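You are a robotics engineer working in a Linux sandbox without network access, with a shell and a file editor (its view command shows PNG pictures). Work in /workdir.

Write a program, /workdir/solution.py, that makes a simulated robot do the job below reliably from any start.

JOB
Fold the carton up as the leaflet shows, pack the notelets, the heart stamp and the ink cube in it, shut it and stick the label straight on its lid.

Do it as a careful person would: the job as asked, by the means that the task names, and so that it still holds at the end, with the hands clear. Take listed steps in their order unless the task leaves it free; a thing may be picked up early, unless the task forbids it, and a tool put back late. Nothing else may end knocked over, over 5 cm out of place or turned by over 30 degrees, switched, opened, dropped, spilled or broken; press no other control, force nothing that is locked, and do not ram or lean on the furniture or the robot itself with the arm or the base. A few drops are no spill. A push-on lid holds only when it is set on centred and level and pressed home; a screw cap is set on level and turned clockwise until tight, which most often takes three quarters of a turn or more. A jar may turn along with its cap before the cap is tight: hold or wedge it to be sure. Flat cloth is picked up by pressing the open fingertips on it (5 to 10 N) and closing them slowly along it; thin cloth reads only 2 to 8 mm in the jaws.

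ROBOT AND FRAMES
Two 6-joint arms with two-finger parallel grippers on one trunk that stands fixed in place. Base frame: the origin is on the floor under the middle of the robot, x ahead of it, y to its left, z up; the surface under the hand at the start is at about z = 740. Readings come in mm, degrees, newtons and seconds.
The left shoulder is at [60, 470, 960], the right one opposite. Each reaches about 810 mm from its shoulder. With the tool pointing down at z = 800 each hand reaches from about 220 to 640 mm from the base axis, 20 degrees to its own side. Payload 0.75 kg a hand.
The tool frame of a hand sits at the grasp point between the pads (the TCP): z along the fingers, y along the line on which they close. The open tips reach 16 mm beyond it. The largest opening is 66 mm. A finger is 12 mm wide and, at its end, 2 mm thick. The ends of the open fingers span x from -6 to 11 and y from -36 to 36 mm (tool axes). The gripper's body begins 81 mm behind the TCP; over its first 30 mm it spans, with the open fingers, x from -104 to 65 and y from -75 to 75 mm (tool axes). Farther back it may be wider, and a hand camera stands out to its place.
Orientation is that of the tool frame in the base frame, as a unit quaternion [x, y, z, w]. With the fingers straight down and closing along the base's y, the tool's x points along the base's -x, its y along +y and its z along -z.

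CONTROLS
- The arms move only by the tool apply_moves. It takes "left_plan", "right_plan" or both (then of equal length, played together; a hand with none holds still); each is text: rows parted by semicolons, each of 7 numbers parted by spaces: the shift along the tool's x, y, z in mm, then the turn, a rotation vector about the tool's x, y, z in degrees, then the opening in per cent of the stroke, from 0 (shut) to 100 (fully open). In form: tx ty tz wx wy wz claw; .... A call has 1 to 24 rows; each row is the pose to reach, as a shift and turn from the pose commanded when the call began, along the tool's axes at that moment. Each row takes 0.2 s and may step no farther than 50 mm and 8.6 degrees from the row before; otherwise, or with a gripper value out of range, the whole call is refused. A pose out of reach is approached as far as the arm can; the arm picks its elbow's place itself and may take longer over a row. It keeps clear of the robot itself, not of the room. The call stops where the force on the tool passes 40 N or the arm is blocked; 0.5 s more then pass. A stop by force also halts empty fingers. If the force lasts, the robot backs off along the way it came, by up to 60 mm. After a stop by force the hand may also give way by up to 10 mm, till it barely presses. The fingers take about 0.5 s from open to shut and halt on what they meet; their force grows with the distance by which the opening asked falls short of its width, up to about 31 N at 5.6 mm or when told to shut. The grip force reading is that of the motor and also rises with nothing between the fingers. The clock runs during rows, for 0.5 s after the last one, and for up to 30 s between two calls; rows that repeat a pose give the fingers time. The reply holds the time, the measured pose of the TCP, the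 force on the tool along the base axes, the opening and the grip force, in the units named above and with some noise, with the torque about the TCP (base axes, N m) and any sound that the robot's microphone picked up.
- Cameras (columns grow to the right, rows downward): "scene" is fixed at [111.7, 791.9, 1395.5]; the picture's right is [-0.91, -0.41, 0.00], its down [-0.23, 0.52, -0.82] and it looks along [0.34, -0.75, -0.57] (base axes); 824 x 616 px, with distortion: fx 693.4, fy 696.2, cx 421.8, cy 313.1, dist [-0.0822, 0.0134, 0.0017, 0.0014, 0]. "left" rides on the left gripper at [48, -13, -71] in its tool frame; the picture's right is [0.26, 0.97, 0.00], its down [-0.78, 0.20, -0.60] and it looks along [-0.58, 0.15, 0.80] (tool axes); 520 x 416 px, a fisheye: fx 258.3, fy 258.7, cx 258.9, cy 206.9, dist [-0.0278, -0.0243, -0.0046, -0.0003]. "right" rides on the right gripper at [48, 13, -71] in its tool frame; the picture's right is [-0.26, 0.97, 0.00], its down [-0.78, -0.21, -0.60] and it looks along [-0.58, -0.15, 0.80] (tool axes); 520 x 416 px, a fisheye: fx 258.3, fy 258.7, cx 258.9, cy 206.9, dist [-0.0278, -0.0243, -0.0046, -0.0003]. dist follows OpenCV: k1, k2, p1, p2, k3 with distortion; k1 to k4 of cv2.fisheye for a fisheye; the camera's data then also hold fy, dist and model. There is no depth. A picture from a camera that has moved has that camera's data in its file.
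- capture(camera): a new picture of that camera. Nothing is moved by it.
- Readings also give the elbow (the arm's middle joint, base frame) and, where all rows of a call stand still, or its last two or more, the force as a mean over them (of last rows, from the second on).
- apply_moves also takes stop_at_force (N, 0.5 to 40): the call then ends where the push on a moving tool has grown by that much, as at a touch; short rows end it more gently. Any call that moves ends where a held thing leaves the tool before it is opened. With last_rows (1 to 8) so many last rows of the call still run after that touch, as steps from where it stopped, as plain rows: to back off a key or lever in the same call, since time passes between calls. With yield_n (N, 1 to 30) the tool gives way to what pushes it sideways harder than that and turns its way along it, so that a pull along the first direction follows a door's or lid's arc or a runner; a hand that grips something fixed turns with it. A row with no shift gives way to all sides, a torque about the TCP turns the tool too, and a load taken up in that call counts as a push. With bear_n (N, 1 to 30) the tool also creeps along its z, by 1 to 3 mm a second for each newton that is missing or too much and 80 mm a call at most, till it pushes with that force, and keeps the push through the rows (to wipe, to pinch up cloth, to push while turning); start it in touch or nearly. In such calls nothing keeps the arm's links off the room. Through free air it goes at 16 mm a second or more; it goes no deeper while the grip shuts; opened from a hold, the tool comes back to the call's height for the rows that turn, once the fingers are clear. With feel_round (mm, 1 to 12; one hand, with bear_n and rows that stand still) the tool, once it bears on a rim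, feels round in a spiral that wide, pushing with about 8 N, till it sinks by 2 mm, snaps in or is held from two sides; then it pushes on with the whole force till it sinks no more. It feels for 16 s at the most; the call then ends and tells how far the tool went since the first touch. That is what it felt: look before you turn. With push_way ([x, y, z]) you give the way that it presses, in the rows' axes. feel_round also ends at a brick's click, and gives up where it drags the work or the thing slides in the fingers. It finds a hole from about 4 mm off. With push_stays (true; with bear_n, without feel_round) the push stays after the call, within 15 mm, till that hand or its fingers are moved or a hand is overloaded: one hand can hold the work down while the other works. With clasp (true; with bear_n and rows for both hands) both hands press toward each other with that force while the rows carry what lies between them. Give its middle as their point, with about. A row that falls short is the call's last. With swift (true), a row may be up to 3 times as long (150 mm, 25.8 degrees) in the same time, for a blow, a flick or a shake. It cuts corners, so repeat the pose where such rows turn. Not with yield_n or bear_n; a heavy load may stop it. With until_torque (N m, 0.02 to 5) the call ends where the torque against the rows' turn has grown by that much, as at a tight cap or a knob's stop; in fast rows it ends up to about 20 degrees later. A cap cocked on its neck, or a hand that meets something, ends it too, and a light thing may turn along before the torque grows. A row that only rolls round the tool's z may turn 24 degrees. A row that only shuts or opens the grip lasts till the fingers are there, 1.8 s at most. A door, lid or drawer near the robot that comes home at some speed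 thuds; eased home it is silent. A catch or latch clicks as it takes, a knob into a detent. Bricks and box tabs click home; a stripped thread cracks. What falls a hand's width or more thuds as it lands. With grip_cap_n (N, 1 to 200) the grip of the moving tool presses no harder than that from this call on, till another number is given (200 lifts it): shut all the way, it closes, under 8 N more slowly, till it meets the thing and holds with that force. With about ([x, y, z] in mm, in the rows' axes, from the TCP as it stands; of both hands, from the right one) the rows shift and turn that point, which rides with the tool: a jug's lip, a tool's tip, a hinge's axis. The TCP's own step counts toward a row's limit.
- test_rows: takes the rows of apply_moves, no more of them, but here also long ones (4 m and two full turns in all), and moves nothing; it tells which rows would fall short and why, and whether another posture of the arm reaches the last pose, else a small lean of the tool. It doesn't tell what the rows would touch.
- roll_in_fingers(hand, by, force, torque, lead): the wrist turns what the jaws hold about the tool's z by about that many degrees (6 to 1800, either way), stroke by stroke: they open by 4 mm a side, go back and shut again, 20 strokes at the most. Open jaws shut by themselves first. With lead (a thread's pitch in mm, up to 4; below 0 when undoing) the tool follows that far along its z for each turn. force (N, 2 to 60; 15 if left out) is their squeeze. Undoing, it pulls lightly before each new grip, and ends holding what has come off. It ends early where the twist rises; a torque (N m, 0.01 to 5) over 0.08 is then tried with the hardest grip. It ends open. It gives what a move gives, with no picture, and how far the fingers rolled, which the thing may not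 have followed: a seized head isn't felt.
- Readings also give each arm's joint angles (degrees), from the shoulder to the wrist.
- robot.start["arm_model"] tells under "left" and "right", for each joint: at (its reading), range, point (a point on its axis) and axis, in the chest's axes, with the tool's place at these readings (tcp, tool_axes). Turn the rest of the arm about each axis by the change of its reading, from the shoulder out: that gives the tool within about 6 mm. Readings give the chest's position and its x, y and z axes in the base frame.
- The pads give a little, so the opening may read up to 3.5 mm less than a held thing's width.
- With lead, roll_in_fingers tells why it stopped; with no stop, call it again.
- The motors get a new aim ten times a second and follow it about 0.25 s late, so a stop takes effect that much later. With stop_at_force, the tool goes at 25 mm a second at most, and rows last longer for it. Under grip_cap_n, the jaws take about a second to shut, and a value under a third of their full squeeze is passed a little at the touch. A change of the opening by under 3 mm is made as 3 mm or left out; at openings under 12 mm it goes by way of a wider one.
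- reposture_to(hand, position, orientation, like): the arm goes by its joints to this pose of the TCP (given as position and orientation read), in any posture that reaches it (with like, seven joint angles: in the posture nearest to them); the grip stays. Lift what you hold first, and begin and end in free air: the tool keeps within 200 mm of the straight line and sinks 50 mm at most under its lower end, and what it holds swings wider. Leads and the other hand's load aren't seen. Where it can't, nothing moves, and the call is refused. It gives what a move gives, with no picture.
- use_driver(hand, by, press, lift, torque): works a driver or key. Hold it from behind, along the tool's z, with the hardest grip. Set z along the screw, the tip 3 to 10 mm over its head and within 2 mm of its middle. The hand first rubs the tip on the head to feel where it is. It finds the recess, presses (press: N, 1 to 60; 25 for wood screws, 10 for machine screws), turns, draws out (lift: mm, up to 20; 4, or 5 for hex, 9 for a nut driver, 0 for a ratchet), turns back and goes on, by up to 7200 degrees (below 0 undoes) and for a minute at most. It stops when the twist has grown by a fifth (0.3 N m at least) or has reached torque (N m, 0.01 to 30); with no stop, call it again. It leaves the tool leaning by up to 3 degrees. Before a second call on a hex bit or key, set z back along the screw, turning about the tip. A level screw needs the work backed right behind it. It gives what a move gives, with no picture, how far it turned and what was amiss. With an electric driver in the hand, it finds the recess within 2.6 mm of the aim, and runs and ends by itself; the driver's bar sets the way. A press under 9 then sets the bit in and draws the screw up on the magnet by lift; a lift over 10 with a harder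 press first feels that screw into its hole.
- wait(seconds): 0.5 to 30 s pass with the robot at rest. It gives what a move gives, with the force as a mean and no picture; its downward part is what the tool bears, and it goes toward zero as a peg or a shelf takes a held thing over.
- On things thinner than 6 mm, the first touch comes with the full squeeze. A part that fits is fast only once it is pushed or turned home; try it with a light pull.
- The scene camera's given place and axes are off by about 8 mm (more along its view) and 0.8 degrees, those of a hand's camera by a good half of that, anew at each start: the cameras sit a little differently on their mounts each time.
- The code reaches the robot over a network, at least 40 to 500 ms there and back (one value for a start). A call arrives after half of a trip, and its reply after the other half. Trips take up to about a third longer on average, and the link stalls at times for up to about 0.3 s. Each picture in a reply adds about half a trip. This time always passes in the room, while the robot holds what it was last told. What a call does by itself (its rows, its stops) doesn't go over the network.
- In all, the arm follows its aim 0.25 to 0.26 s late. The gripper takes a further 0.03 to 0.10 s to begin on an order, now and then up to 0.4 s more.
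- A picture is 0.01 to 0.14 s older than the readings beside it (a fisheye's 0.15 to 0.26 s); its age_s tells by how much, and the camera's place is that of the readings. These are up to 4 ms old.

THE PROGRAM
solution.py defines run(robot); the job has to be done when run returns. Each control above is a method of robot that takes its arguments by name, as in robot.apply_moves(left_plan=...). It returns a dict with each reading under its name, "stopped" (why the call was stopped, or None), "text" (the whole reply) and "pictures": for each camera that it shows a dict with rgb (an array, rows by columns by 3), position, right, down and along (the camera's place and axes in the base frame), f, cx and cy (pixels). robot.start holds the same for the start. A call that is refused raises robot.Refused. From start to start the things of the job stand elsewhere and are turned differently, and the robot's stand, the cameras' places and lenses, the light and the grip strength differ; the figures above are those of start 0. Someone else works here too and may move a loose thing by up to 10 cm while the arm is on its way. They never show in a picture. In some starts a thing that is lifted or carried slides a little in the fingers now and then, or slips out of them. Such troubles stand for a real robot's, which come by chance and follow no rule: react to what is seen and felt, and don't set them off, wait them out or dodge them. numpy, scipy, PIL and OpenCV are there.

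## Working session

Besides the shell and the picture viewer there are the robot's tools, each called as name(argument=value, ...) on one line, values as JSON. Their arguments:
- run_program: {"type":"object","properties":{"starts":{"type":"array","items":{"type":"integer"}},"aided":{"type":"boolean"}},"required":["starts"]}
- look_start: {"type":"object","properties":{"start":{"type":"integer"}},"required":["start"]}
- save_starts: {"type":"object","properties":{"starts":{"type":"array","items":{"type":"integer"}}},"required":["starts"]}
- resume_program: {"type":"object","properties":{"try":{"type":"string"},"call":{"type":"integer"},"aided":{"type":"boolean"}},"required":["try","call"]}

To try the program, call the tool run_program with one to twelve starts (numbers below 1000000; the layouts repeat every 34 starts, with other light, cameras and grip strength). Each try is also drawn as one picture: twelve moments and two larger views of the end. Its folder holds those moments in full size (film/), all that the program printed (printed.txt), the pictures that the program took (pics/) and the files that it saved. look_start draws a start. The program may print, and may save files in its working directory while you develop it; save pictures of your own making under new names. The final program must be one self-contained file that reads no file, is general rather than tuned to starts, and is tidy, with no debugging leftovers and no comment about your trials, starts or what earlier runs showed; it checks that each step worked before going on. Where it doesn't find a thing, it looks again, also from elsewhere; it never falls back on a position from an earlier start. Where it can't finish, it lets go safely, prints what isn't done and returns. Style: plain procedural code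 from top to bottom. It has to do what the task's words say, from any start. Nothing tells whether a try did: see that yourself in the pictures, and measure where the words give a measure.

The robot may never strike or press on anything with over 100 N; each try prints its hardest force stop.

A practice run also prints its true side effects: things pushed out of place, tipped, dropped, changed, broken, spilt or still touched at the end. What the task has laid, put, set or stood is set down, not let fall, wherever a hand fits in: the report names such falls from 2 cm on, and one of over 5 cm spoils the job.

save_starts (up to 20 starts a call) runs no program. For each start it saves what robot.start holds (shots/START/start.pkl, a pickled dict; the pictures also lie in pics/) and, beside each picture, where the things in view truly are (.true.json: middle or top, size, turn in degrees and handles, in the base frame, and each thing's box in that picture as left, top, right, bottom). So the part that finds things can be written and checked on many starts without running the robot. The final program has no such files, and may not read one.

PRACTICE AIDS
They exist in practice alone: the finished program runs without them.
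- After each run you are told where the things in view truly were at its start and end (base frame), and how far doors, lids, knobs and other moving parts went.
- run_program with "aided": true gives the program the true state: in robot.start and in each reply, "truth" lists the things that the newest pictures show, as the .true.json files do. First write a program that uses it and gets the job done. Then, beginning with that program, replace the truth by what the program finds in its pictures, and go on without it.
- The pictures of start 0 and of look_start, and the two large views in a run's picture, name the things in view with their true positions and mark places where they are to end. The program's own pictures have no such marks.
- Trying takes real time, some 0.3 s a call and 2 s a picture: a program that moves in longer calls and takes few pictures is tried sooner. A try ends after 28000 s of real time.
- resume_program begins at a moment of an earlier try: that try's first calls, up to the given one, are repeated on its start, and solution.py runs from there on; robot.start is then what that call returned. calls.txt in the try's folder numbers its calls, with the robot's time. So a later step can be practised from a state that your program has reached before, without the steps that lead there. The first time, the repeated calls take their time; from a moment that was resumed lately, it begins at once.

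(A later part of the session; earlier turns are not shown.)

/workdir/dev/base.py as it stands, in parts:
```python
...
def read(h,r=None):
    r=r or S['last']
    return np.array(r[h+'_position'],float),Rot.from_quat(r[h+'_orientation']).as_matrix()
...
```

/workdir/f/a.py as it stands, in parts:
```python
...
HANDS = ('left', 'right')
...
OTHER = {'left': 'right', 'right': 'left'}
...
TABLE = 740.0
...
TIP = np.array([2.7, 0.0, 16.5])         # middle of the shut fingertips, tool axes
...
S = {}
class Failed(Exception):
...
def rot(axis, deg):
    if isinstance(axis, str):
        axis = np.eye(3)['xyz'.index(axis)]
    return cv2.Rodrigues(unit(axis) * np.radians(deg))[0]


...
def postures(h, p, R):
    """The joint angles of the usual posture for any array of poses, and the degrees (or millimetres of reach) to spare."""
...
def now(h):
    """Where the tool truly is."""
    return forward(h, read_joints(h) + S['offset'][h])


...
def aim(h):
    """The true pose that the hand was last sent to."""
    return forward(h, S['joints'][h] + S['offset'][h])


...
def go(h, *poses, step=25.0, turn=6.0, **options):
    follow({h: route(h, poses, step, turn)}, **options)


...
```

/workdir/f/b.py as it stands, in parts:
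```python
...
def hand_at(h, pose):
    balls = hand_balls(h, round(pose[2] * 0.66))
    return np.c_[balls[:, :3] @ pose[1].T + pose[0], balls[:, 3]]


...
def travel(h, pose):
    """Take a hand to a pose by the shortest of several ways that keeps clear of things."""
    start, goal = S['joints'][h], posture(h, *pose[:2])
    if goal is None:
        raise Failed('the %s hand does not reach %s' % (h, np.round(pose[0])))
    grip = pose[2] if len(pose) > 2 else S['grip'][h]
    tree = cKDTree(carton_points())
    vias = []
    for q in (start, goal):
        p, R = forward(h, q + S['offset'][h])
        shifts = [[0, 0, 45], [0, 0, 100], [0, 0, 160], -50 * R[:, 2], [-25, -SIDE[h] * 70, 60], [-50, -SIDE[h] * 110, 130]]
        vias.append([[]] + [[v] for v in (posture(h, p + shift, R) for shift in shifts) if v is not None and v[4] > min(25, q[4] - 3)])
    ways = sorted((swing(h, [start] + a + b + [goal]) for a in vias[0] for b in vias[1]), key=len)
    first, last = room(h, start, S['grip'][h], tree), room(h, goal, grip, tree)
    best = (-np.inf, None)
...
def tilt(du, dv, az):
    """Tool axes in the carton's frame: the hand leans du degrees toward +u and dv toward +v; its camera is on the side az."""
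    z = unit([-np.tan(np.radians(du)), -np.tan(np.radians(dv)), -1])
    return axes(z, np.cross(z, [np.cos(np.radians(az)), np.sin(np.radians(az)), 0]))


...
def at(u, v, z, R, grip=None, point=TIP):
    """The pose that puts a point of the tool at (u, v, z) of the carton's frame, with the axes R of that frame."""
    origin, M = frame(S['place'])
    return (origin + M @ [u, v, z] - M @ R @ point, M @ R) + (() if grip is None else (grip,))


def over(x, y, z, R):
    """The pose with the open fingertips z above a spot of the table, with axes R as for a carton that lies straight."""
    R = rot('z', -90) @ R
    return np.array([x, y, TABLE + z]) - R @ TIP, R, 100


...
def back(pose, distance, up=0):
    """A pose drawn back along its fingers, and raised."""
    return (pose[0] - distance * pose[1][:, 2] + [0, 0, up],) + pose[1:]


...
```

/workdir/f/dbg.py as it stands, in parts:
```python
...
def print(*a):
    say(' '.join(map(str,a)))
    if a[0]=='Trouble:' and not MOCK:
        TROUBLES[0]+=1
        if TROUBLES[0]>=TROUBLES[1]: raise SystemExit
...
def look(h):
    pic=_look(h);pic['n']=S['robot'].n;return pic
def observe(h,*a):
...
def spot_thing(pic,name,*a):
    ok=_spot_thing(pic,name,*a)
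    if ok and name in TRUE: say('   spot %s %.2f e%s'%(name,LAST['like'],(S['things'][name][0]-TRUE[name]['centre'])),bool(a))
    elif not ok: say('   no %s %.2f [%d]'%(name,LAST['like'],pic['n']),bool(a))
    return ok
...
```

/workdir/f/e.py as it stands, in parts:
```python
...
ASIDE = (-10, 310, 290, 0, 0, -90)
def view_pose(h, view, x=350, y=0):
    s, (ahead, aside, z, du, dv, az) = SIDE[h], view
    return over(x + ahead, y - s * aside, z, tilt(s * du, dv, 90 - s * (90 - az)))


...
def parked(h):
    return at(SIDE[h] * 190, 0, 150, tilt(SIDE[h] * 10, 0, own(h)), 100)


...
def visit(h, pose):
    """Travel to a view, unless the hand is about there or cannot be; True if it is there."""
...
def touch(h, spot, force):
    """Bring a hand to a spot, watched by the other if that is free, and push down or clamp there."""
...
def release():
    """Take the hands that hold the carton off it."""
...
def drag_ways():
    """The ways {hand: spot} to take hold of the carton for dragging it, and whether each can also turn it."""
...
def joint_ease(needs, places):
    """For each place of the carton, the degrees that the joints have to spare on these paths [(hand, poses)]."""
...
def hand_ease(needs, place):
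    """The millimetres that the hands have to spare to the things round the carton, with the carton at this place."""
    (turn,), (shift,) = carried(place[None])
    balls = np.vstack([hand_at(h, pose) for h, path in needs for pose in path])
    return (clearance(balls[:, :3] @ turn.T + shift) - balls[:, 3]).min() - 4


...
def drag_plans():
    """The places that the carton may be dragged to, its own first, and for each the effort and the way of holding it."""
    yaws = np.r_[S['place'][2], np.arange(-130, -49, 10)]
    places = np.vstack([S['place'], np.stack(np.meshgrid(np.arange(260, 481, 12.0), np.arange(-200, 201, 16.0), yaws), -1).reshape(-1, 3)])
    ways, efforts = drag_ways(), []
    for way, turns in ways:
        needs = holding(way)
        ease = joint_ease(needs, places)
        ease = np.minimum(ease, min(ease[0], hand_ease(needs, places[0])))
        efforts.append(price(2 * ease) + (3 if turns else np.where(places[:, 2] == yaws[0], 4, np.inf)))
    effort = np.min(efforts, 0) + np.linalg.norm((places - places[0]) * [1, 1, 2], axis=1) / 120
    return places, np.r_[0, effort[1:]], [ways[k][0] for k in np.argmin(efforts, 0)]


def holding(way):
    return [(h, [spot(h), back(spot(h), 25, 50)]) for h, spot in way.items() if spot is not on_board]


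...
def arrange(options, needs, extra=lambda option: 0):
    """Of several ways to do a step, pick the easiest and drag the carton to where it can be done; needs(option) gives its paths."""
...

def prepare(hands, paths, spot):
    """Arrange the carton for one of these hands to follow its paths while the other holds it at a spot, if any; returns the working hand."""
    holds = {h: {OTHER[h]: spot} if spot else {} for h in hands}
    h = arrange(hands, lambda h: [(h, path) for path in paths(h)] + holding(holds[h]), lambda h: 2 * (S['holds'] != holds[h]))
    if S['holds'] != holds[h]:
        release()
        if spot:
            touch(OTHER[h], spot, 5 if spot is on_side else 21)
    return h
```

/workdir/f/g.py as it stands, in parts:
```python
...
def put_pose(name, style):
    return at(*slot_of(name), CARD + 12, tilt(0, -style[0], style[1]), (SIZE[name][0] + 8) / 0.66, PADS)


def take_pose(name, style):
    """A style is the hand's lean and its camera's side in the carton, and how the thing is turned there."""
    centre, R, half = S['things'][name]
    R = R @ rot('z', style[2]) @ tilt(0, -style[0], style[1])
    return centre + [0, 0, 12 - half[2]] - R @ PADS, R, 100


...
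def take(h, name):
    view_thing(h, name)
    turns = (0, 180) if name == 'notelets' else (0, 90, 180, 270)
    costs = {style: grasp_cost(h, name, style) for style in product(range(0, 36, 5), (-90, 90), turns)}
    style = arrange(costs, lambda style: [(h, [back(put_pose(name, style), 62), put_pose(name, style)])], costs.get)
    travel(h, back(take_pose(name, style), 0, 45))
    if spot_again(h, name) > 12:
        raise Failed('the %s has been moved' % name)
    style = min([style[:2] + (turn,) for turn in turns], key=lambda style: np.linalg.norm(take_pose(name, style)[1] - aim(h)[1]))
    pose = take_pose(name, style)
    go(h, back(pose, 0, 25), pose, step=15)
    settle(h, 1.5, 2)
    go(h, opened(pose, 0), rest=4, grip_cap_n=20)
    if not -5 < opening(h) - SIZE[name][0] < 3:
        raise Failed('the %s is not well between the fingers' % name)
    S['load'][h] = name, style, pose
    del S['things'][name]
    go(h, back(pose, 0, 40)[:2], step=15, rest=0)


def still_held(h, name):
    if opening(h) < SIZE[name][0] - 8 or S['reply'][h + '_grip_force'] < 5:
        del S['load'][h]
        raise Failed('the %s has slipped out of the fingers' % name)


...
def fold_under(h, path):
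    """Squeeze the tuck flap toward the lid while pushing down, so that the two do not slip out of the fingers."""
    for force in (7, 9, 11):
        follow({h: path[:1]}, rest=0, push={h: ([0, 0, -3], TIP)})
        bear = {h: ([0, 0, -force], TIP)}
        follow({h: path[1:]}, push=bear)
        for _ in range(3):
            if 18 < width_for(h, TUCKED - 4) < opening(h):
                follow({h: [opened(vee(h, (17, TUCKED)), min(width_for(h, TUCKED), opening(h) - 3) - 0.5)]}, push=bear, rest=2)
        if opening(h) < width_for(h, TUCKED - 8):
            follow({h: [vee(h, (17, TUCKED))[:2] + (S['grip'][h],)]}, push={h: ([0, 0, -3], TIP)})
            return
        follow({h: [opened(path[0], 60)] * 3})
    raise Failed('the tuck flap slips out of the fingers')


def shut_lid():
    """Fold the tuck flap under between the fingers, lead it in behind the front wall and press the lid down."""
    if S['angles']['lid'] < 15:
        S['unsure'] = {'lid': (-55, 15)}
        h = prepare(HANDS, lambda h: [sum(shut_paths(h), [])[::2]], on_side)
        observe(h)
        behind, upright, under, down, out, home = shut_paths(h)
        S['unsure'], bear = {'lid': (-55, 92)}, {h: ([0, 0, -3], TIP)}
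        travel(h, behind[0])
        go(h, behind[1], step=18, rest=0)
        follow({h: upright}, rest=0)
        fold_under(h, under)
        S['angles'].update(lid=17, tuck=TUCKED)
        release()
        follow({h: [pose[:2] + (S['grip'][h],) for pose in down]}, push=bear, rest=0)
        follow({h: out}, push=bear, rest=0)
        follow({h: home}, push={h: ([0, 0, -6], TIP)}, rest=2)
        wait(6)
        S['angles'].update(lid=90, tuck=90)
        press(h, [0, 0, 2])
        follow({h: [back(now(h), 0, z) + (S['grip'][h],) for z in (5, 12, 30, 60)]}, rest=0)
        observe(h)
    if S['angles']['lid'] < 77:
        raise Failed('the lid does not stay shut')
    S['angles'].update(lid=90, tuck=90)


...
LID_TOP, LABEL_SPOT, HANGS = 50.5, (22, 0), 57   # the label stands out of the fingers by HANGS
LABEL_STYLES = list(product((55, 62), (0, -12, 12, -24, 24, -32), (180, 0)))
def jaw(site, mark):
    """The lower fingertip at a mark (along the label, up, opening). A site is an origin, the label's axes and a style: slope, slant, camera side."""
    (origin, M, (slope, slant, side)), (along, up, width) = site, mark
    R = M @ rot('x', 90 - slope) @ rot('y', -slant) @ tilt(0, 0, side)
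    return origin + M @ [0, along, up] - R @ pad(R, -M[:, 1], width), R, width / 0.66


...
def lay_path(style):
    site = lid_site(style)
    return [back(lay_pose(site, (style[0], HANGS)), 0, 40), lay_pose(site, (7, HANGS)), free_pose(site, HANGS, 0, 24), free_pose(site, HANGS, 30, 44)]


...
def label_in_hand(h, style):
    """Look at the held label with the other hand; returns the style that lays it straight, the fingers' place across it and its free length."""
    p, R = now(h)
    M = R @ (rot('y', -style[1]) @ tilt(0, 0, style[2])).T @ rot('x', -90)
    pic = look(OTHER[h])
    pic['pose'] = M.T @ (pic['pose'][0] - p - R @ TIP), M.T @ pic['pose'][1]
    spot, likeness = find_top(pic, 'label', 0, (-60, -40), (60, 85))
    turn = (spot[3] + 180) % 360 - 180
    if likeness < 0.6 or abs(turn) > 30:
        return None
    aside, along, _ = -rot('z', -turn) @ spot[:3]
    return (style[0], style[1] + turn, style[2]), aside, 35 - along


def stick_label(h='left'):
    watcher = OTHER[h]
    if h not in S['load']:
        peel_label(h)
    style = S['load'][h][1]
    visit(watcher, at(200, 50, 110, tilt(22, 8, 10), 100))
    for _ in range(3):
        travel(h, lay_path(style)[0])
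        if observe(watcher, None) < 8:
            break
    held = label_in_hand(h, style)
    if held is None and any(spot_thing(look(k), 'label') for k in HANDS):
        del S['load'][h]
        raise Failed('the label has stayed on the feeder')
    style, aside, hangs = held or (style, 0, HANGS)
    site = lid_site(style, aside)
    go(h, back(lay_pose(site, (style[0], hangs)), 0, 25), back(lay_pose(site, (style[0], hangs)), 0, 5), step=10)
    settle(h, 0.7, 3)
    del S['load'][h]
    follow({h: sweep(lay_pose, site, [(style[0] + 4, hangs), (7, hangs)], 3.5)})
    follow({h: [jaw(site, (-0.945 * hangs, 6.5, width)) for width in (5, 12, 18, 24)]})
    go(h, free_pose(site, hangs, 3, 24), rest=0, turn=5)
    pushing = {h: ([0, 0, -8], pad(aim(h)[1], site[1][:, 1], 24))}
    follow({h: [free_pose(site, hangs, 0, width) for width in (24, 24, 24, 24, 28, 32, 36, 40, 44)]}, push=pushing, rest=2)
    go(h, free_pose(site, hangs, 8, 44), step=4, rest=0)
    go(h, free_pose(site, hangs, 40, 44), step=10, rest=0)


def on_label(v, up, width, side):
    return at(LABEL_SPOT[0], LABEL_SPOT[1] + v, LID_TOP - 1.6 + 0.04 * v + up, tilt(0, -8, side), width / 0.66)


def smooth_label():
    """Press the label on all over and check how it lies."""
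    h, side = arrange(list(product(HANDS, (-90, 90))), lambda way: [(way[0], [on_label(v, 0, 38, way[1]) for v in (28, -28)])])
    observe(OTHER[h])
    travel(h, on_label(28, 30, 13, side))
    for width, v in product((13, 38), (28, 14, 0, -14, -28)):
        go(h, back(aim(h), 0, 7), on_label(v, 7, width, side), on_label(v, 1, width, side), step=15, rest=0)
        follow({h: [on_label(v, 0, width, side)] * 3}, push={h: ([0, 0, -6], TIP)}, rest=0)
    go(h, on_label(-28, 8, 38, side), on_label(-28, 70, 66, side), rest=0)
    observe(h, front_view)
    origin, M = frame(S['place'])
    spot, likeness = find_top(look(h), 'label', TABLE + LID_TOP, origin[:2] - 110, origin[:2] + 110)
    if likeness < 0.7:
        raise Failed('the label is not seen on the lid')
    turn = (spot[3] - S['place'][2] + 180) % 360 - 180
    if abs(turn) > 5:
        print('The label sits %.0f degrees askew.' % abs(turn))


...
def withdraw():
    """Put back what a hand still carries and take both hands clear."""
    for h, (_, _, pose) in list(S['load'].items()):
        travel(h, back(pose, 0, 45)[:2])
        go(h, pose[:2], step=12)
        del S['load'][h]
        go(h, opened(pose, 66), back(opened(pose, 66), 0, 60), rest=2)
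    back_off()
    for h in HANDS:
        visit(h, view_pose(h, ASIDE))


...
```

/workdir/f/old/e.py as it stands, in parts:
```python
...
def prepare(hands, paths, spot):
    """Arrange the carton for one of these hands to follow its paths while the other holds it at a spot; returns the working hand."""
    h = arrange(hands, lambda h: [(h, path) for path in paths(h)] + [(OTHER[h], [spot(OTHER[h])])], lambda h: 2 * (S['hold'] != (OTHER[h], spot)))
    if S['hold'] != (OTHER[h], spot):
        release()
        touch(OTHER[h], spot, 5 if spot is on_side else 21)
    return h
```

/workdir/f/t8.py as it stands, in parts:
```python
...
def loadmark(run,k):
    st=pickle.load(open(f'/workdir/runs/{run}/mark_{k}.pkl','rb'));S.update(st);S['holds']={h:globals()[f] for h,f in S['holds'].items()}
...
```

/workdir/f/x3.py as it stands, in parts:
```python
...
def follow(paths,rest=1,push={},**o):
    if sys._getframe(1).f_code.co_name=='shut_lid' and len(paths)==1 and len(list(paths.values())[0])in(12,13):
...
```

View /workdir/runs/073_start65/film.png

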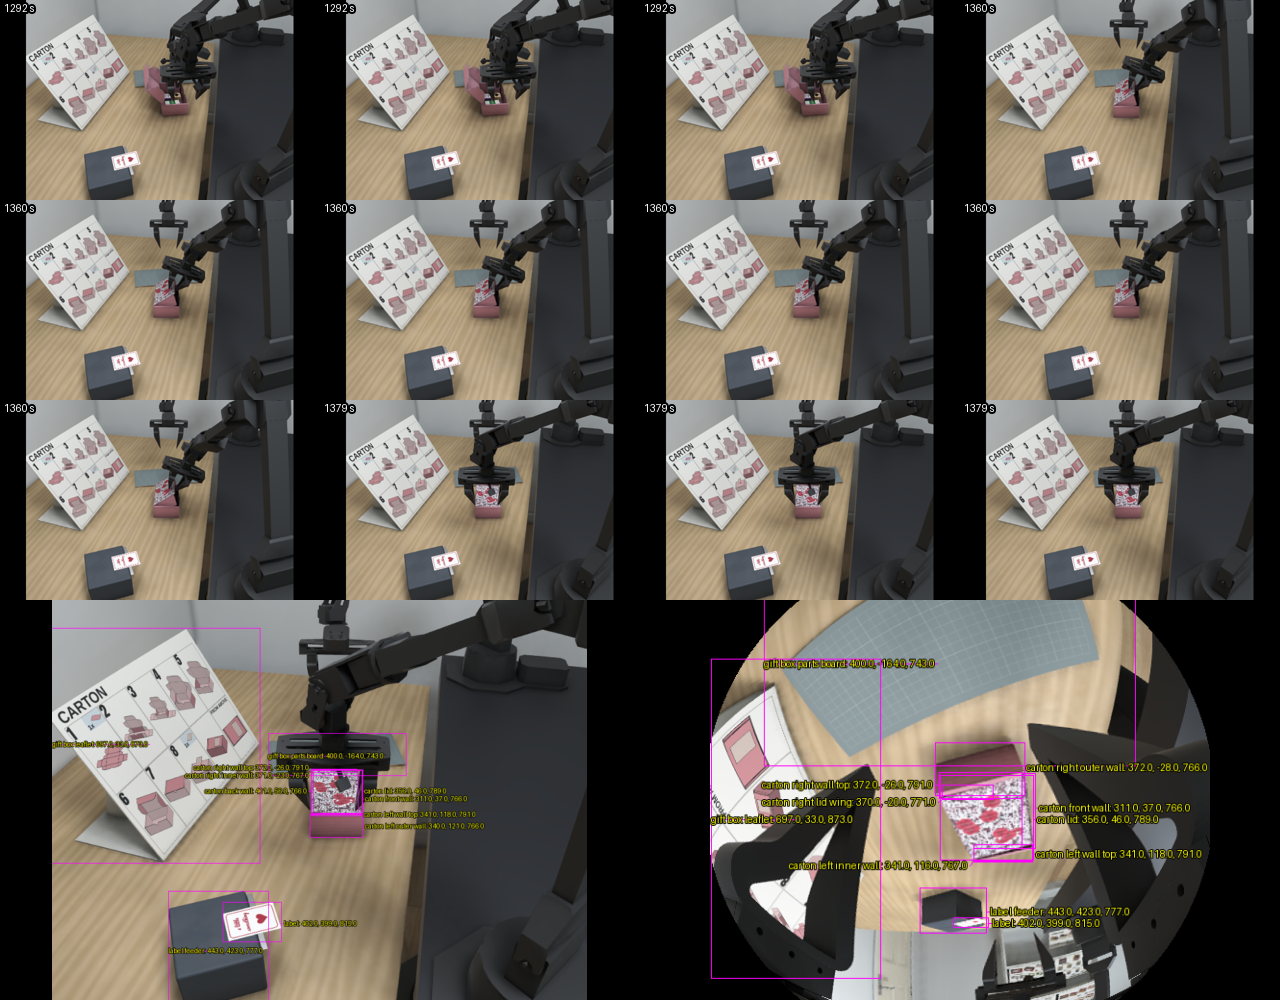

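```bash
cd /workdir/f; cat d.py; ls ../runs/071_start65/pics | tail -20; ls ../runs/071_start65 | grep top_
```

```text
# ---------------------------------------------------------------- finding the other things

def rectangle(u, v, width, depth):
    return np.array([(-1, -1), (1, -1), (1, 1), (-1, 1)]) * [width / 2, depth / 2] + [u, v]


def heart(v, width):
    t = np.linspace(0, 2 * np.pi, 40)
    return np.c_[16 * np.sin(t) ** 3, 13 * np.cos(t) - 5 * np.cos(2 * t) - 2 * np.cos(3 * t) - np.cos(4 * t) + 2.5] * width / 32 + [0, v]


WHITE, MAT = (235, 235, 232), (100, 118, 120)
SIZE = {'notelets': (36, 56, 18), 'heart stamp': (30, 30, 22), 'ink cube': (34, 34, 19), 'label': (48, 70, 0.5)}
BOARD, FEEDER = (140, 300, 6), (120, 118, 75)
# How each thing looks from above, with a little of what lies round it: colours and outlines, painted in order.
TOPS = {
    'notelets': [(MAT, rectangle(0, 0, 41, 61)), (WHITE, rectangle(0, 0, 36, 56)), ((55, 130, 70), rectangle(0, 0, 36, 22)),
                 ((120, 170, 130), rectangle(0, 0, 29, 4))],
    'heart stamp': [((130, 120, 100), rectangle(0, 0, 34, 34)), ((235, 200, 145), rectangle(0, 0, 30, 30)), ((35, 32, 30), heart(0, 19))],
    'ink cube': [((80, 85, 100), rectangle(0, 0, 38, 38)), ((100, 60, 145), rectangle(0, 0, 34, 34)), (WHITE, rectangle(0, 0, 29, 29)),
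                 ((200, 190, 215), rectangle(0, 5.5, 18, 7)), ((195, 180, 210), rectangle(0, -5, 16, 5))],
    'label': [((70, 75, 88), rectangle(0, 18, 54, 40)), (WHITE, rectangle(0, 0, 48, 70)), ((200, 130, 145), rectangle(0, 0, 42.5, 64.5)),
              (WHITE, rectangle(0, 0, 39.5, 61.5)), ((185, 55, 75), heart(-14.5, 17)), ((205, 150, 160), rectangle(0, 19, 21, 6)),
              ((205, 145, 155), rectangle(0, 6.5, 31, 5))],
}


def paint(shapes, scale, yaw=0):
    """An image (rows along y, columns along x) of turned shapes round its middle, and how much of each pixel they cover."""
    half = int(max(np.linalg.norm(corners, axis=1).max() for _, corners in shapes) / scale) + 1
    image = np.zeros((8 * half + 4, 8 * half + 4, 4), 'float32')
    for colour, corners in shapes:
        turned = corners @ rot('z', yaw)[:2, :2].T * 4 / scale + 4 * half + 1.5
        cv2.fillPoly(image, [np.round(8 * turned).astype('int32')], (*np.resize(colour, 3).tolist(), 1), shift=3)
    image = cv2.resize(image, None, fx=0.25, fy=0.25, interpolation=cv2.INTER_AREA)
    return image[..., :3] / np.maximum(image[..., 3:], 1e-6), image[..., 3]


def level_grid(low, high, scale, z):
    x, y = np.meshgrid(np.arange(low[0], high[0], scale), np.arange(low[1], high[1], scale))
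    return np.dstack([x, y, 0 * x + z])


def vivid(rgb):
    """Colours with their hue made stronger."""
    rgb = np.float32(rgb)
    return 2.5 * rgb - 1.5 * rgb.mean(-1, keepdims=True)


def fit_top(pic, name, guess):
    """Refine the middle of a thing's top and its yaw (x, y, z, yaw) at the height z; returns them and the likeness, up to 1."""
    colours, cover = paint(TOPS[name], 1)
    flat = np.argwhere(cover > 0.9)[:, ::-1] - len(cover) // 2
    wanted = vivid(colours[cover > 0.9])
    wanted = unit((wanted - wanted.mean()).ravel())
    image, eye = vivid(cv2.GaussianBlur(pic['rgb'], (0, 0), 0.6)), pic['pose'][0]

    def middle(x):
        return eye + (np.r_[x[:2], guess[2]] - eye) * (1 - x[2] / (eye[2] - guess[2]))

    def unlike(x):
        seen = sample(image, project(pic, np.c_[flat, 0 * flat[:, 0]] @ rot('z', x[3]).T + middle(x))[None]).ravel()
        return -wanted @ unit(seen - seen.mean() + 1e-6) + 0.01 * (x[2] / 6) ** 2
    start = np.r_[guess[:2], 0, guess[3]]
    fit = minimize(unlike, start, method='Nelder-Mead',
                   options=dict(initial_simplex=start + np.vstack([np.zeros(4), np.diag([2, 2, 3, 6])]), xatol=0.1, fatol=1, maxfev=160))
    return np.r_[fit.x[:2], guess[2], fit.x[3]], -fit.fun


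def find_top(pic, name, z, low, high):
    """Look for a thing with its top near height z between two corners; returns (x, y, z, yaw) and the likeness."""
    grid = level_grid(low, high, 2.5, z)
    view = vivid(sample(cv2.GaussianBlur(pic['rgb'], (0, 0), 0.8), project(pic, grid)))
    scores, yaws = [], np.arange(0, 360, 15)
    for yaw in yaws:
        colours, cover = paint(TOPS[name], 2.5, yaw)
        pattern = (vivid(colours) - vivid(colours)[cover > 0.5].mean()) * cover[..., None]
        total, square = [cv2.filter2D(view_power.mean(2), -1, cover) for view_power in (view, view ** 2)]
        match = sum(cv2.filter2D(view[..., k], -1, pattern[..., k]) for k in range(3)) - pattern.sum() * total / cover.sum()
        scores.append(match / np.sqrt(np.maximum(square - total ** 2 / cover.sum(), 0) + 400 * cover.sum()))
    best, turn, fits = np.max(scores, 0), np.argmax(scores, 0), []
    for _ in range(3):
        spot = np.unravel_index(best.argmax(), best.shape)
        fits.append(fit_top(pic, name, np.r_[grid[spot], yaws[turn[spot]]]))
        best[np.linalg.norm(grid - grid[spot], axis=2) < 20] = -np.inf
    return max(fits, key=lambda fit: fit[1])


def find_shape(grid, evidence, shapes, yaws):
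    """The x, y and yaw at which weighted shapes gather the most evidence from a map of the table."""
    best = (-np.inf, None)
    for yaw in yaws:
        weights, cover = paint(shapes, 5, yaw)
        pattern = weights[..., 0] * cover
        score = cv2.filter2D(np.float32(evidence), -1, pattern, borderType=cv2.BORDER_CONSTANT)
        if score.max() > best[0]:
            best = score.max(), np.r_[grid[np.unravel_index(score.argmax(), score.shape)][:2], yaw]
    return best[1]


def map_table(pics):
    """Note where the parts board, the leaflet and the table's front edge are."""
    grid = level_grid((100, -750), (950, 700), 5, TABLE + 3)
    sums, weights = np.zeros((3,) + grid.shape[:2]), 0.02
    for pic in pics:
        pixels = project(pic, grid)
        r, g, b = np.moveaxis(np.float32(sample(pic['rgb'], pixels)), 2, 0)
        total, eye = r + g + b + 30, pic['pose'][0]
        weight = (sample(pic['hidden'], pixels, 1) < 0.1) * ((eye[2] - TABLE) / np.linalg.norm(grid - eye, axis=2)) ** 2
        wood = (r - b > 0.07 * total) & (g - b > 0.03 * total) & (weight > 0.3)
        warm = (r - b) / total
        bright, usual = (np.median(total[wood]), np.median(warm[wood])) if wood.any() else (450, 0.13)
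        board = (warm < usual - 0.08) & (g + b - 2 * r > -0.04 * total) & (total < bright) & (total > 0.55 * bright)
        white = (abs(warm) < 0.06) & (abs(r - g) < 0.035 * total) & (total > 0.95 * bright)
        sums += weight * np.array([2 * board - 1, 2 * white - 1, np.clip(np.log(total / bright), -0.6, 0)])
        weights = weights + weight
    board, white, light = sums / weights
    board = find_shape(grid, board, [(-1, rectangle(0, 0, BOARD[0] + 50, BOARD[1] + 50)), (1, rectangle(0, 0, *BOARD[:2]))], np.arange(0, 180, 3))
    foot = find_shape(grid, white, [(-1, rectangle(0, -7, 500, 66)), (1, rectangle(0, 13, 420, 26))], np.arange(-130, -49, 2))
    edge = find_shape(grid, light * (grid[..., 0] < 450), [(-1, rectangle(0, -8, 700, 16)), (1, rectangle(0, 8, 700, 16))], [-90])
    S['things']['board'] = box((*board[:2], TABLE - 20), board[2], np.add(BOARD, (0, 0, 46)))
    S['things']['leaflet'] = box(np.r_[foot[:2], TABLE] + rot('z', foot[2]) @ rot('x', 54) @ [0, 150, -27], foot[2], (430, 360, 60), 54)
    S['table edge'] = edge[0]


def spot_thing(pic, name, low=(150, -750), high=(850, 700)):
    """Look in a picture for the label or a thing to pack, between two corners, and note where it is; False if it is not there."""
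    size = SIZE[name]
    spot, likeness = find_top(pic, name, TABLE + (FEEDER if name == 'label' else BOARD)[2] + size[2], low, high)
    if likeness < 0.72:
        return False
    if name == 'label':
        S['things']['feeder'] = box(np.r_[spot[:2], TABLE + FEEDER[2] / 2] + rot('z', spot[3]) @ [0, 48, 0], spot[3], FEEDER)
    elif box_gap(np.r_[spot[:2], TABLE], *S['things']['board']) > 0:
        spot[:3] = on_level(pic, project(pic, spot[:3]), TABLE + size[2])
    S['things'][name] = box(spot[:3] - [0, 0, size[2] / 2], spot[3], size)
    return True


def spot_again(h, name):
    """Look for a thing round where it was; returns how far it has moved."""
    before = S['things'][name][0]
    if not spot_thing(look(h), name, before[:2] - 140, before[:2] + 140):
        del S['things'][name]
        raise Failed('the %s is not where it was' % name)
    return np.linalg.norm(S['things'][name][0] - before)


def search(name, pics=()):
    """Find a thing in these pictures, or else from one new view after another."""
    h = 'left' if name == 'label' else 'right'
    if any(spot_thing(pic, name) for pic in pics if pic['hand'] == h):
        return
    for x, y in [(380, 330), (380, 160), (520, 260), (520, 440), (320, 480), (400, 0)]:
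        pose = over(x, -SIDE[h] * y, 200, tilt(0, -10, -90))
        if is_free(h, pose):
            travel(h, pose)
            if spot_thing(look(h), name):
                return
    raise Failed('the %s is nowhere to be seen' % name)
866_right.json
866_right.png
868_left.json
868_left.png
870_right.json
870_right.png
883_right.json
883_right.png
909_left.json
909_left.png
911_left.json
911_left.png
920_left.json
920_left.png
922_left.json
922_left.png
949_right.json
949_right.png
951_right.json
951_right.png
top_787_lab.pkl
top_790_lab.pkl
top_806_lab.pkl
top_808_lab.pkl
top_810_lab.pkl
top_850_lab.pkl
top_889_lab.pkl
```

View /workdir/runs/071_start65/pics/864_right.png

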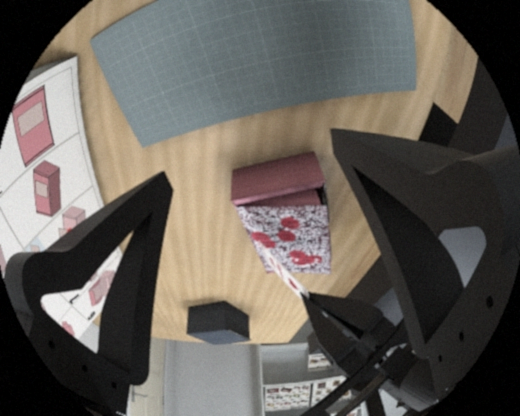

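```bash
cd /workdir/f; ./lg 071_start65 786 852 | sed -E 's/ (li|tu)=[0-9-]+//g' | cut -c1-190; cat c.py | sed -n 1,75p
```

```text
 top label 403.5 397.6 815.5 300.2 0.89 787 true {centre: 402.0, 399.0, 815.0, yaw: -60.0, tilt: 0}
 spot label 0.89 e 1.5 -1.4 0.2
 788 stick_label, peel_label, travel l-312.7 141.9 121.9 e 0.8 -0.4 2.9 w29.6 g0 f 5. -3. -2.
 top label 402.5 397.8 815.5 300. 0.82 790 true {centre: 402.0, 399.0, 815.0, yaw: -60.0, tilt: 0}
 spot label 0.82 e 0.5 -1.2 0.2
 791 stick_label, peel_label, go l-314.9 142.7 77.8 e-0.2 -0.7 1. w29.6 g0 f 0. -2. 4.
 792 stick_label, peel_label, settle l-313. 144.1 77.9 e1.7 0.7 1.1 w29.6 g0 f-1. -0. 2.
 793 stick_label, peel_label, settle l-316.4 142.3 75.7 e-1.7 -1.1 -1.2 w29.6 g0 f-0. -0. 3.
 794 stick_label, peel_label, settle l-315.2 143.4 76.6 e-0.5 0. -0.2 w29.6 g0 f-4. 2. 2.
 795 stick_label, peel_label, go l-316.7 158.9 88.7 e 1. -0.2 1.9 w30.0 g0 f-1. 1. -4.
 796 stick_label, peel_label l-317.9 147.7 77.9 e-2.6 0.6 -0.4 w0.4 g33 f1. 0. 2.
 797 stick_label, peel_label, go
 798 stick_label, visit, travel r200.9 52.7 114.9 e0.8 2.7 4.7 w65.7 g0 f-1. -1. 2.
 799 stick_label, travel l 20.2 -2.1 131.9 e-1.9 -4.2 -5.4 w0.4 g33 f-4. 10. 0. r200.9 52.8 114.6 e0.9 2.8 4.4 w65.7 g0 f-7. -4. -0.
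 802 observe, visit, travel l 20.3 -1.8 131.9 e-1.8 -3.9 -5.3 w0.4 g33 f-2. 9. 1.
 804 r q0.70 349 39 -70 e 0.6 -0.4 -0.2 li 90/73 tu 90/102 rfe 82/89
 top label 46.5 0.5 0. 233.8 0.36 806 true {centre: 365.0, 20.0, 851.0, yaw: -72.0, tilt: 57}
 in hand (55, 0, 180) None 0.36
 top label 585.8 23.4 815.5 115.1 0.44 808 true {centre: 365.0, 20.0, 851.0, yaw: -72.0, tilt: 57}
 no label 0.44 808
 top label 668.2 196.7 815.5 140.3 0.48 810 true {centre: 365.0, 20.0, 851.0, yaw: -72.0, tilt: 57}
 no label 0.48 810
 811 stick_label, go l19.5 1.7 97.3 e-2.5 -0.6 -4.9 w0.4 g33 f-1. 2. 3.
 812 stick_label, settle l 23. 2.2 100.7 e 1. -0.1 -1.5 w0.4 g34 f 0. -1. -4.
 813 stick_label, settle l19.6 3.5 99.2 e-2.4 1.1 -3. w0.4 g33 f 5. -11. -2.
 814 stick_label, settle l 21.9 2.1 103.5 e-0.1 -0.2 1.3 w0.4 g33 f-1. 1. -4.
 815 stick_label l 20.3 -16.7 60.2 e-1.7 1.8 3.2 w0.4 g33 f1. 0. 8.
 816 stick_label l 19.8 -10.9 60.8 e-2.2 -1.9 -3. w24.3 g0 f 3. -9. -4.
 817 stick_label, go l22. -5.9 57.1 e-0. -0.2 2. w24.3 g0 f-7. 10. 3.
 818 stick_label l 21.2 -12.5 53.3 e-0.8 3.1 -0.3 w44.1 g0 f 9. -10. 5.
 819 stick_label, go l 20.6 -16. 58.3 e-1.4 -0.4 -3.3 w44.1 g0 f 1. -3. -5.
 820 stick_label, go l 21. -15.9 90.3 e-1. -0.3 -3.3 w44.1 g0 f 1. -2. -4.
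#21 smooth_label call 820 t 1436
 822 r q0.82 353 43 -69 e 0.6 -0.2 0.2 li 90/74 tu 90/102 rfe 81/89
 823 smooth_label, travel l19.4 27.1 76.4 e-2.7 -0.8 -3.8 w12.9 g0 f 7. -13. -2.
 824 smooth_label, go l20.4 26. 53.1 e-1.6 -2. 2.1 w13.3 g0 f 0. -1. 4.
 825 smooth_label l20.6 26.1 51.3 e-1.4 -1.9 1.3 w13.3 g1 f 1. -3. 12.
 826 smooth_label, go l19.3 17.2 51.3 e-2.7 3.2 0.9 w12.9 g0 f 4. -6. 8.
 827 smooth_label l19.3 17.2 51.3 e-2.7 3.2 1.9 w12.9 g0 f 4. -6. 12.
 828 smooth_label, go l19. 2.9 52.8 e-3. 2.9 2.9 w12.9 g0 f 2. -0. 5.
 829 smooth_label l19.1 3. 51.1 e-2.9 3. 2.2 w12.9 g0 f 1. 0. 14.
 830 smooth_label, go l 21.2 -12.6 50.7 e-0.8 1.4 1.4 w12.5 g0 f 1. -2. 8.
 831 smooth_label l 21. -12.5 50.7 e-1. 1.5 2.4 w12.5 g0 f 2. -1. 13.
 832 smooth_label, go l 20. -27.1 50.7 e-2. 0.9 1.9 w12.5 g0 f 2. -4. 9.
 833 smooth_label l 20. -27.1 50.6 e-2. 0.9 2.8 w12.5 g0 f-3. 6. 13.
 834 smooth_label, go l19.9 28.2 52.9 e-2.1 0.2 1.9 w37.6 g1 f 0. -0. 7.
 835 smooth_label l20. 28.2 52.1 e-2. 0.2 2. w37.6 g0 f 1. -3. 13.
 836 smooth_label, go l20.1 17.9 51.9 e-1.9 3.9 1.5 w38.0 g1 f-1. 1. 9.
 837 smooth_label l20.1 18. 52. e-1.9 4. 2.5 w38.0 g1 f 3. -3. 13.
 838 smooth_label, go l20. 3.9 53.4 e-2. 3.9 3.5 w37.2 g0 f1. 1. 8.
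 839 smooth_label l20. 4. 52.1 e-2. 4. 3.2 w37.2 g0 f 1. -1. 13.
 840 smooth_label, go l20.1 -8.5 51.8 e-1.9 5.5 2.5 w36.9 g0 f-1. 2. 8.
 841 smooth_label l20.2 -8.4 51.7 e-1.8 5.6 3.3 w37.2 g0 f 3. -3. 16.
 842 smooth_label, go l 21.3 -25.2 51.1 e-0.7 2.8 2.3 w36.9 g0 f 2. -4. 11.
 843 smooth_label l 21.3 -25.1 51. e-0.7 2.9 3.3 w36.9 g0 f 2. -2. 16.
 844 smooth_label, go l 21.1 -29.3 117.2 e-0.9 -1.3 -0.6 w66.1 g0 f 2. -2. -4.
 845 observe, visit, travel l-150.6 -29.8 132.7 e-0.7 0.1 2.6 w66.1 g0 f 5. -6. -2.
 846 observe, visit, travel l-150.7 -29.8 132.7 e-0.8 0.2 2.5 w66.1 g0 f 5. -7. -2.
 848 l q0.73 316 15 -77 e-0.1 1.1 0.1 li 90/74 lo 97/90 rfe 81/89
 top label 332.2 -20.1 790.5 299.5 0.64 850 true {centre: 326.0, -9.0, 803.0, yaw: -78.0, tilt: 14}
Trouble: the label is not seen on the lid
 851 back_off, press l-164.6 -7.5 132.8 e 0.1 0.2 -0. w66.1 g0 f 4. -4. -1.
 852 back_off l-164.7 -7.5 132.9 e-0.1 0. 0.1 w66.1 g0 f 3. -4. -1.


# ---------------------------------------------------------------- cameras

def given_pose(pic):
    return np.array(pic['position'], float), Rot.from_matrix(np.transpose([pic['right'], pic['down'], pic['along']])).as_matrix()


def project(pic, points, pose=None):
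    """Pixels of base-frame points in a hand camera's fisheye picture."""
    c, R = pose or pic['pose']
    X, k = (points - c) @ R, pic['dist']
    r = np.hypot(X[..., 0], X[..., 1]) + 1e-9
    t = np.minimum(np.arctan2(r, X[..., 2]), 1.35)
    s = t * (1 + t ** 2 * (k[0] + t ** 2 * (k[1] + t ** 2 * (k[2] + t ** 2 * k[3])))) / r
    return np.stack([pic['f'] * X[..., 0] * s + pic['cx'], pic['fy'] * X[..., 1] * s + pic['cy']], -1)


def on_level(pic, pixels, z):
    """The points at height z that these pixels show."""
    d = (np.asarray(pixels, float) - [pic['cx'], pic['cy']]) / [pic['f'], pic['fy']]
    r, k = np.linalg.norm(d, axis=-1, keepdims=True) + 1e-9, pic['dist']
    angles = np.linspace(0, 1.35, 200)
    t = np.interp(r, angles * np.polyval([k[3], k[2], k[1], k[0], 1], angles ** 2), angles)
    c, R = pic['pose']
    rays = np.concatenate([d / r * np.sin(t), np.cos(t)], -1) @ R.T
    return c + rays * (z - c[2]) / np.minimum(rays[..., 2:], -0.05)


def sample(image, pixels, outside=0):
    pixels = pixels.astype('float32')
    return cv2.remap(image, pixels[..., 0], pixels[..., 1], cv2.INTER_LINEAR, borderValue=outside)


def camera_pose(h, q, offset=None, mount=None):
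    p, R = forward(h, q + (S['offset'][h] if offset is None else offset))
    c, Rc = mount or S['mount'][h]
    return p + R @ c, R @ Rc


def look(h):
    """A picture from a hand, once it has come to rest."""
    wait(0.5)
    pic = dict(S['robot'].capture(camera=h)['pictures'][h], hand=h)
    c, Rc = given_pose(pic)
    c0, R0 = S['given mount'][h]
    R = Rc @ R0.T
    pic['q'] = inverse(h, c - R @ c0, R, S['joints'][h])[0]
    pic['pose'] = camera_pose(h, pic['q'])
    pic['hands'] = np.vstack([body(k, read_joints(k), opening(k) / 0.66) for k in HANDS])
    return shade(pic)


def shade(pic):
    """Add to a picture how pink and how light each pixel is, where it shows card, and where the hands hide the view."""
    r, g, b = cv2.split(cv2.GaussianBlur(pic['rgb'].astype('float32'), (0, 0), 0.7))
    total = r + g + b + 30
    pic['pink'], pic['light'] = (b + 0.35 * r - 1.35 * g) / total, np.log(total)
    wood = (g - b > 0.03 * total) & (total > 220)
    level, bright = (np.median(pic['pink'][wood]), np.median(total[wood])) if wood.sum() > 2000 else (-0.05, 450)
    near = np.zeros(total.shape, 'uint8')
    X = (pic['hands'][:, :3] - pic['pose'][0]) @ pic['pose'][1]
    for pixel, point, radius in zip(project(pic, pic['hands'][:, :3]), X, pic['hands'][:, 3]):
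        if point[2] > 0.3 * np.linalg.norm(point):
            cv2.circle(near, tuple(pixel.astype(int).tolist()), int(pic['f'] * (radius + 7) / np.linalg.norm(point)), 1, -1)
    dark = (total < 0.58 * bright) & ((near > 0) & (r - g < 0.13 * total) | (r - np.minimum(g, b) < 0.05 * total)) | (total < 0.17 * bright)
    dark = cv2.morphologyEx(cv2.medianBlur(dark.astype('uint8'), 5), cv2.MORPH_OPEN, np.ones((5, 5)))
    pic['hidden'] = cv2.dilate(dark, np.ones((3, 3))).astype('float32')
    pic['card'] = ((pic['pink'] > level + 0.055) & (r - g > np.where(r > 248, 8, 0.025 * total))).astype('float32')
    pic['small'] = [cv2.resize(m, None, fx=0.25, fy=0.25, interpolation=cv2.INTER_AREA) for m in (pic['card'] * (1 - pic['hidden']), 1 - pic['hidden'])]
    return pic


# ---------------------------------------------------------------- following the carton in pictures
```

```bash
cd /workdir/f; python3 - <<'E'
s=open('g.py').read()
s=s.replace('''    for force in (7, 9, 11):
        follow({h: path[:1]}, rest=0, push={h: ([0, 0, -3], TIP)})
        bear = {h: ([0, 0, -force], TIP)}
        follow({h: path[1:]}, push=bear)
''','''    for force in (10, 12, 14):
        follow({h: path[:1]}, rest=0, push={h: ([0, 0, -3], TIP)})
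        follow({h: path[1:3]}, rest=0, push={h: ([0, 0, -6], TIP)})
        follow({h: path[3:]}, push={h: ([0, 0, -force], TIP)})
        bear = {h: ([0, 0, 1 - force], TIP)}
''')
s=s.replace("if S['angles']['lid'] < 77:","if S['angles']['lid'] < 80:")
s=s.replace('''    """Look at the held label with the other hand; returns the style that lays it straight, the fingers' place across it and its free length."""
    p, R = now(h)
''','''    """Show the held label to the other hand; returns the style that lays it straight, the fingers' place across it and its free length."""
    travel(h, jaw((np.array([350, 50, TABLE + 175]), rot('z', 180), (70, style[1] / 2, style[2])), (0, 0, 0)))
    visit(OTHER[h], over(350, -60, 130, tilt(22, 0, 0)))
    p, R = now(h)
''')
s=s.replace('''    style = S['load'][h][1]
    visit(watcher, at(200, 50, 110, tilt(22, 8, 10), 100))
    for _ in range(3):
        travel(h, lay_path(style)[0])
        if observe(watcher, None) < 8:
            break
    held = label_in_hand(h, style)
    if held is None and any(spot_thing(look(k), 'label') for k in HANDS):
        del S['load'][h]
        raise Failed('the label has stayed on the feeder')
    style, aside, hangs = held or (style, 0, HANGS)
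''','''    visit(watcher, view_pose(watcher, ASIDE))
    held = label_in_hand(h, S['load'][h][1])
    if held is None and any(spot_thing(look(k), 'label') for k in HANDS):
        del S['load'][h]
        raise Failed('the label has stayed on the feeder')
    style, aside, hangs = held or (S['load'][h][1], 0, HANGS)
    visit(watcher, parked(watcher))
    for _ in range(3):
        travel(h, lay_path(style)[0])
        if observe(watcher) < 8:
            break
''')
s=s.replace("go(h, back(aim(h), 0, 7), on_label(v, 7, width, side), on_label(v, 1, width, side), step=15, rest=0)","go(h, back(aim(h), 0, 10), back(aim(h), 0, 11), on_label(v, 11, width, side), on_label(v, 2, width, side), step=15, rest=0)")
open('g.py','w').write(s)
E
cat t8.py; cat t13.py; cat allmock
```

```text
exec(open('off.py').read());exec(open('e.py').read());exec(open('g.py').read())
def loadmark(run,k):
    st=pickle.load(open(f'/workdir/runs/{run}/mark_{k}.pkl','rb'));S.update(st);S['holds']={h:globals()[f] for h,f in S['holds'].items()}
def jpath(h,path):
    q=postures(h,*path[0][:2])[0]
    for p,R,g in path:
        q2,miss=next_joints(h,p,R,q+S['offset'][h]);q2-=S['offset'][h];print(q2,'miss %.1f'%miss,'step %.0f'%abs(q2-q).max(),postures(h,p,R)[0]);q=q2
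if __name__=='__main__':
    loadmark('066_start45',5);print(S['model']['left']['range'].T,S['offset'],S['place'])
    grip,marks=flap_plan('left','left front ear')
    jpath('left',sweep(clamped,grip,marks[:-1],7))
exec(open("t9.py").read().rsplit("if __name__",1)[0])
loadmark('066_start65',19);S['place']=np.array([340,31,-73.]);S['angles']['lid']=-41
h='left';P=shut_paths(h);o,M=frame(S['place']);B=hand_at('right',on_side('right'))
for k,path in enumerate(P):
  for p,R,g in path:
    A=hand_at(h,(p,R,g));R2=M.T@R;w=g*.66
    print(k,'lean %.0f w %.0f'%(np.degrees(np.arctan2(R2[1,2],-R2[2,2])),w),M.T@(p+R@pad(R2,[0,1,0],w)-o),M.T@(p+R@pad(R2,[0,-1,0],w)-o),postures(h,p,R)[0],'%.0f'%(cdist(A[:,:3],B[:,:3])-A[:,3:]-B[:,3]).min())
cd /workdir/f; for n in ${@:-$(seq 0 33)}; do echo $n; done | xargs -P2 -I{} sh -c 'OMP_NUM_THREADS=1 OPENBLAS_NUM_THREADS=1 python3 ../dev/mock.py {} > /tmp/mock_{}.txt 2>&1'
python3 - ${@:-$(seq 0 33)} <<'P'
import sys,re
for n in sys.argv[1:]:
    L=open(f'/tmp/mock_{n}.txt').read().splitlines();out=[];k=0
    for l in L:
        if l.startswith('#'):
            k=int(l.split()[0][1:])+1;c=int(re.search(r'cost (\S+)',l)[1].replace('inf','999'))
            if c>5 and k<16 or c>5 and k==20: out.append('#%d:%d'%(k-1,c))
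        elif 'TRAVEL' in l: out.append('#%d T%s'%(k,re.sub('[a-z]{4,} ?','',l[10:]).replace(' ','/')))
        elif 'Trouble' in l and (not out or l[9:40] not in out[-1]): out.append('#%d %s'%(k,l[9:90]))
        elif 'Error' in l or 'could not' in l: out.append(l)
    print(n,'drags',sum('drag ' in l for l in L),L[-1].split('time')[-1],' '.join(out)[:400])
P
```

```bash
cd /workdir/f; python3 - <<'E'
s=open('b.py').read()
s=s.replace("    grip = pose[2] if len(pose) > 2 else S['grip'][h]\n    tree","    grip = S['grip'][h] if h in S['load'] else pose[2]\n    tree")
open('b.py','w').write(s)
s=open('e.py').read()
s=s.replace("""    ways, efforts = drag_ways(), []
""","""    ways, efforts = [way for way in drag_ways() if not set(way[0]) & set(S['load'])], []
""")
s=s.replace('''at a spot, if any; returns the working hand."""
    holds = {h: {OTHER[h]: spot} if spot else {} for h in hands}
    h = arrange(hands, lambda h: [(h, path) for path in paths(h)] + holding(holds[h]), lambda h: 2 * (S['holds'] != holds[h]))
    if S['holds'] != holds[h]:
        release()
        if spot:
            touch(OTHER[h], spot, 5 if spot is on_side else 21)
''','''at a spot; returns the working hand."""
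    holds = {h: {OTHER[h]: spot} for h in hands}
    h = arrange(hands, lambda h: [(h, path) for path in paths(h)] + holding(holds[h]), lambda h: 2 * (S['holds'] != holds[h]))
    if S['holds'] != holds[h]:
        release()
        touch(OTHER[h], spot, 5 if spot is on_side else 21)
''')
s=s.replace('''def prepare(hands, paths, spot):''','''def carry(h, path):
    """Take a loaded hand to the start of path() over the carton, with the other hand watching whether that has moved."""
    for _ in range(3):
        if joint_ease([(h, path())], S['place'][None])[0] < 0 or hand_ease([(h, path())], S['place']) < -2:
            arrange([h], lambda h: [(h, path())])
        visit(OTHER[h], parked(OTHER[h]))
        travel(h, path()[0])
        if observe(OTHER[h]) < 8:
            return
    raise Failed('the carton does not lie still')


def prepare(hands, paths, spot):''')
open('e.py','w').write(s)
s=open('g.py').read()
s=s.replace('''    visit(watcher, parked(watcher))
    for _ in range(3):
        travel(h, lay_path(style)[0])
        if observe(watcher) < 8:
            break
''','''    carry(h, lambda: lay_path(style))
''')
s=s.replace('''    for _ in range(3):
        travel(h, back(put_pose(name, style), 62)[:2])
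        still_held(h, name)
        if observe(OTHER[h]) < 8:
            break
    pose = put_pose(name, style)
''','''    carry(h, lambda: put_path(name, style))
    still_held(h, name)
    pose = put_pose(name, style)
''')
s=s.replace('''def take_pose(name, style):''','''def put_path(name, style):
    return [back(put_pose(name, style), 62), put_pose(name, style)]


def take_pose(name, style):''')
s=s.replace("lambda style: [(h, [back(put_pose(name, style), 62), put_pose(name, style)])]","lambda style: [(h, put_path(name, style))]")
s=s.replace("travel(h, back(pose, 0, 45)[:2])","travel(h, back(pose, 0, 45))")
open('g.py','w').write(s)
E
grep -n "travel(" a.py b.py c.py d.py e.py g.py | grep -v "def travel"
cat > t14.py <<'E'
exec(open("t8.py").read().rsplit("if __name__",1)[0])
loadmark('066_start65',19);S['angles'].update(lid=90,tuck=90)
for st in LABEL_STYLES[:12]:
    P=jaw((np.array([350, 50, TABLE + 175]), rot('z', 180), (70, st[1] / 2, st[2])), (0, 0, 0))
    W=over(350, -60, 130, tilt(22, 0, 0))
    A=hand_at('left',P);B=hand_at('right',W)
    print(st,postures('left',*P[:2]),'%.0f'%(cdist(A[:,:3],B[:,:3])-A[:,3:]-B[:,3]).min())
print(postures('right',*W[:2]))
E
python3 t14.py
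```

```text
d.py:159:            travel(h, pose)
e.py:22:                travel(h, pose)
e.py:24:        travel(h, view_pose(h, ASIDE))
e.py:40:        travel(h, view_pose(h, ASIDE))
e.py:86:            travel(h, view)
e.py:165:    travel(h, back(spot(h), 25, 50))
e.py:324:        travel(h, path()[0])
g.py:31:    travel(h, back(pose, 50))
g.py:66:    travel(h, back(start, 0, 70))
g.py:128:        travel(h, scoop[0])
g.py:183:        travel(h, back(on_front(h, [start]), 0, 60))
g.py:255:        travel(h, curl[0])
g.py:315:        travel(h, path[0])
g.py:342:            travel(h, pose)
g.py:388:    travel(h, back(take_pose(name, style), 0, 45))
g.py:516:        travel(h, behind[0])
g.py:588:    travel(h, jaw(feeder_site(style), (-8, 35, 30)))
g.py:603:    travel(h, jaw((np.array([350, 50, TABLE + 175]), rot('z', 180), (70, style[1] / 2, style[2])), (0, 0, 0)))
g.py:649:    travel(h, on_label(28, 30, 13, side))
g.py:699:        travel(h, back(pose, 0, 45))
(55, 0, 180) (array([  49.4,   21.8,   87. ,   16.9,   58. , -137.6]), np.float64(37.37827588767445)) 24
(55, 0, 0) (array([48.9, 22.5, 86. , 17. , 58.5, 41.9]), np.float64(47.52666263393912)) 24
(55, -12, 180) (array([  51.7,   19.5,   91. ,   10.9,   51.8, -132.1]), np.float64(42.879520926455285)) 23
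(55, -12, 0) (array([51.2, 20. , 90.1, 11.1, 52.3, 47.3]), np.float64(50.01356824296449)) 24
(55, 12, 180) (array([  47.3,   24.7,   82.6,   21.7,   64.6, -141.7]), np.float64(33.34863737296229)) 24
(55, 12, 0) (array([46.8, 25.4, 81.5, 21.7, 65.1, 38. ]), np.float64(44.59240908682751)) 23
(55, -24, 180) (array([  54.3,   17.6,   94.6,    3.4,   46.1, -124.8]), np.float64(50.24835473022554)) 24
(55, -24, 0) (array([53.6, 18. , 93.8,  3.7, 46.6, 54.5]), np.float64(52.014696489978625)) 24
(55, 24, 180) (array([  45.4,   27.9,   77.9,   25.7,   71.4, -144.5]), np.float64(30.482485331359555)) 24
(55, 24, 0) (array([45. , 28.8, 76.7, 25.6, 71.9, 35.2]), np.float64(41.24423518106345)) 24
(55, -32, 180) (array([  56. ,   16.6,   96.8,   -2.8,   42.9, -118.6]), np.float64(53.3738407801717)) 25
(55, -32, 0) (array([55.4, 16.9, 96.1, -2.4, 43.3, 60.5]), np.float64(53.05936596602813)) 25
(array([ 48.8,  23.8,  93.9,  19.5,  47. , -51. ]), np.float64(46.220291600518784))
```

```bash
cd /workdir/f; ./b "HIGH=140;TROUBLES[1]=2;QUIET=True;RESUME=('066_start65',19)"
```

```text
(no output)
```

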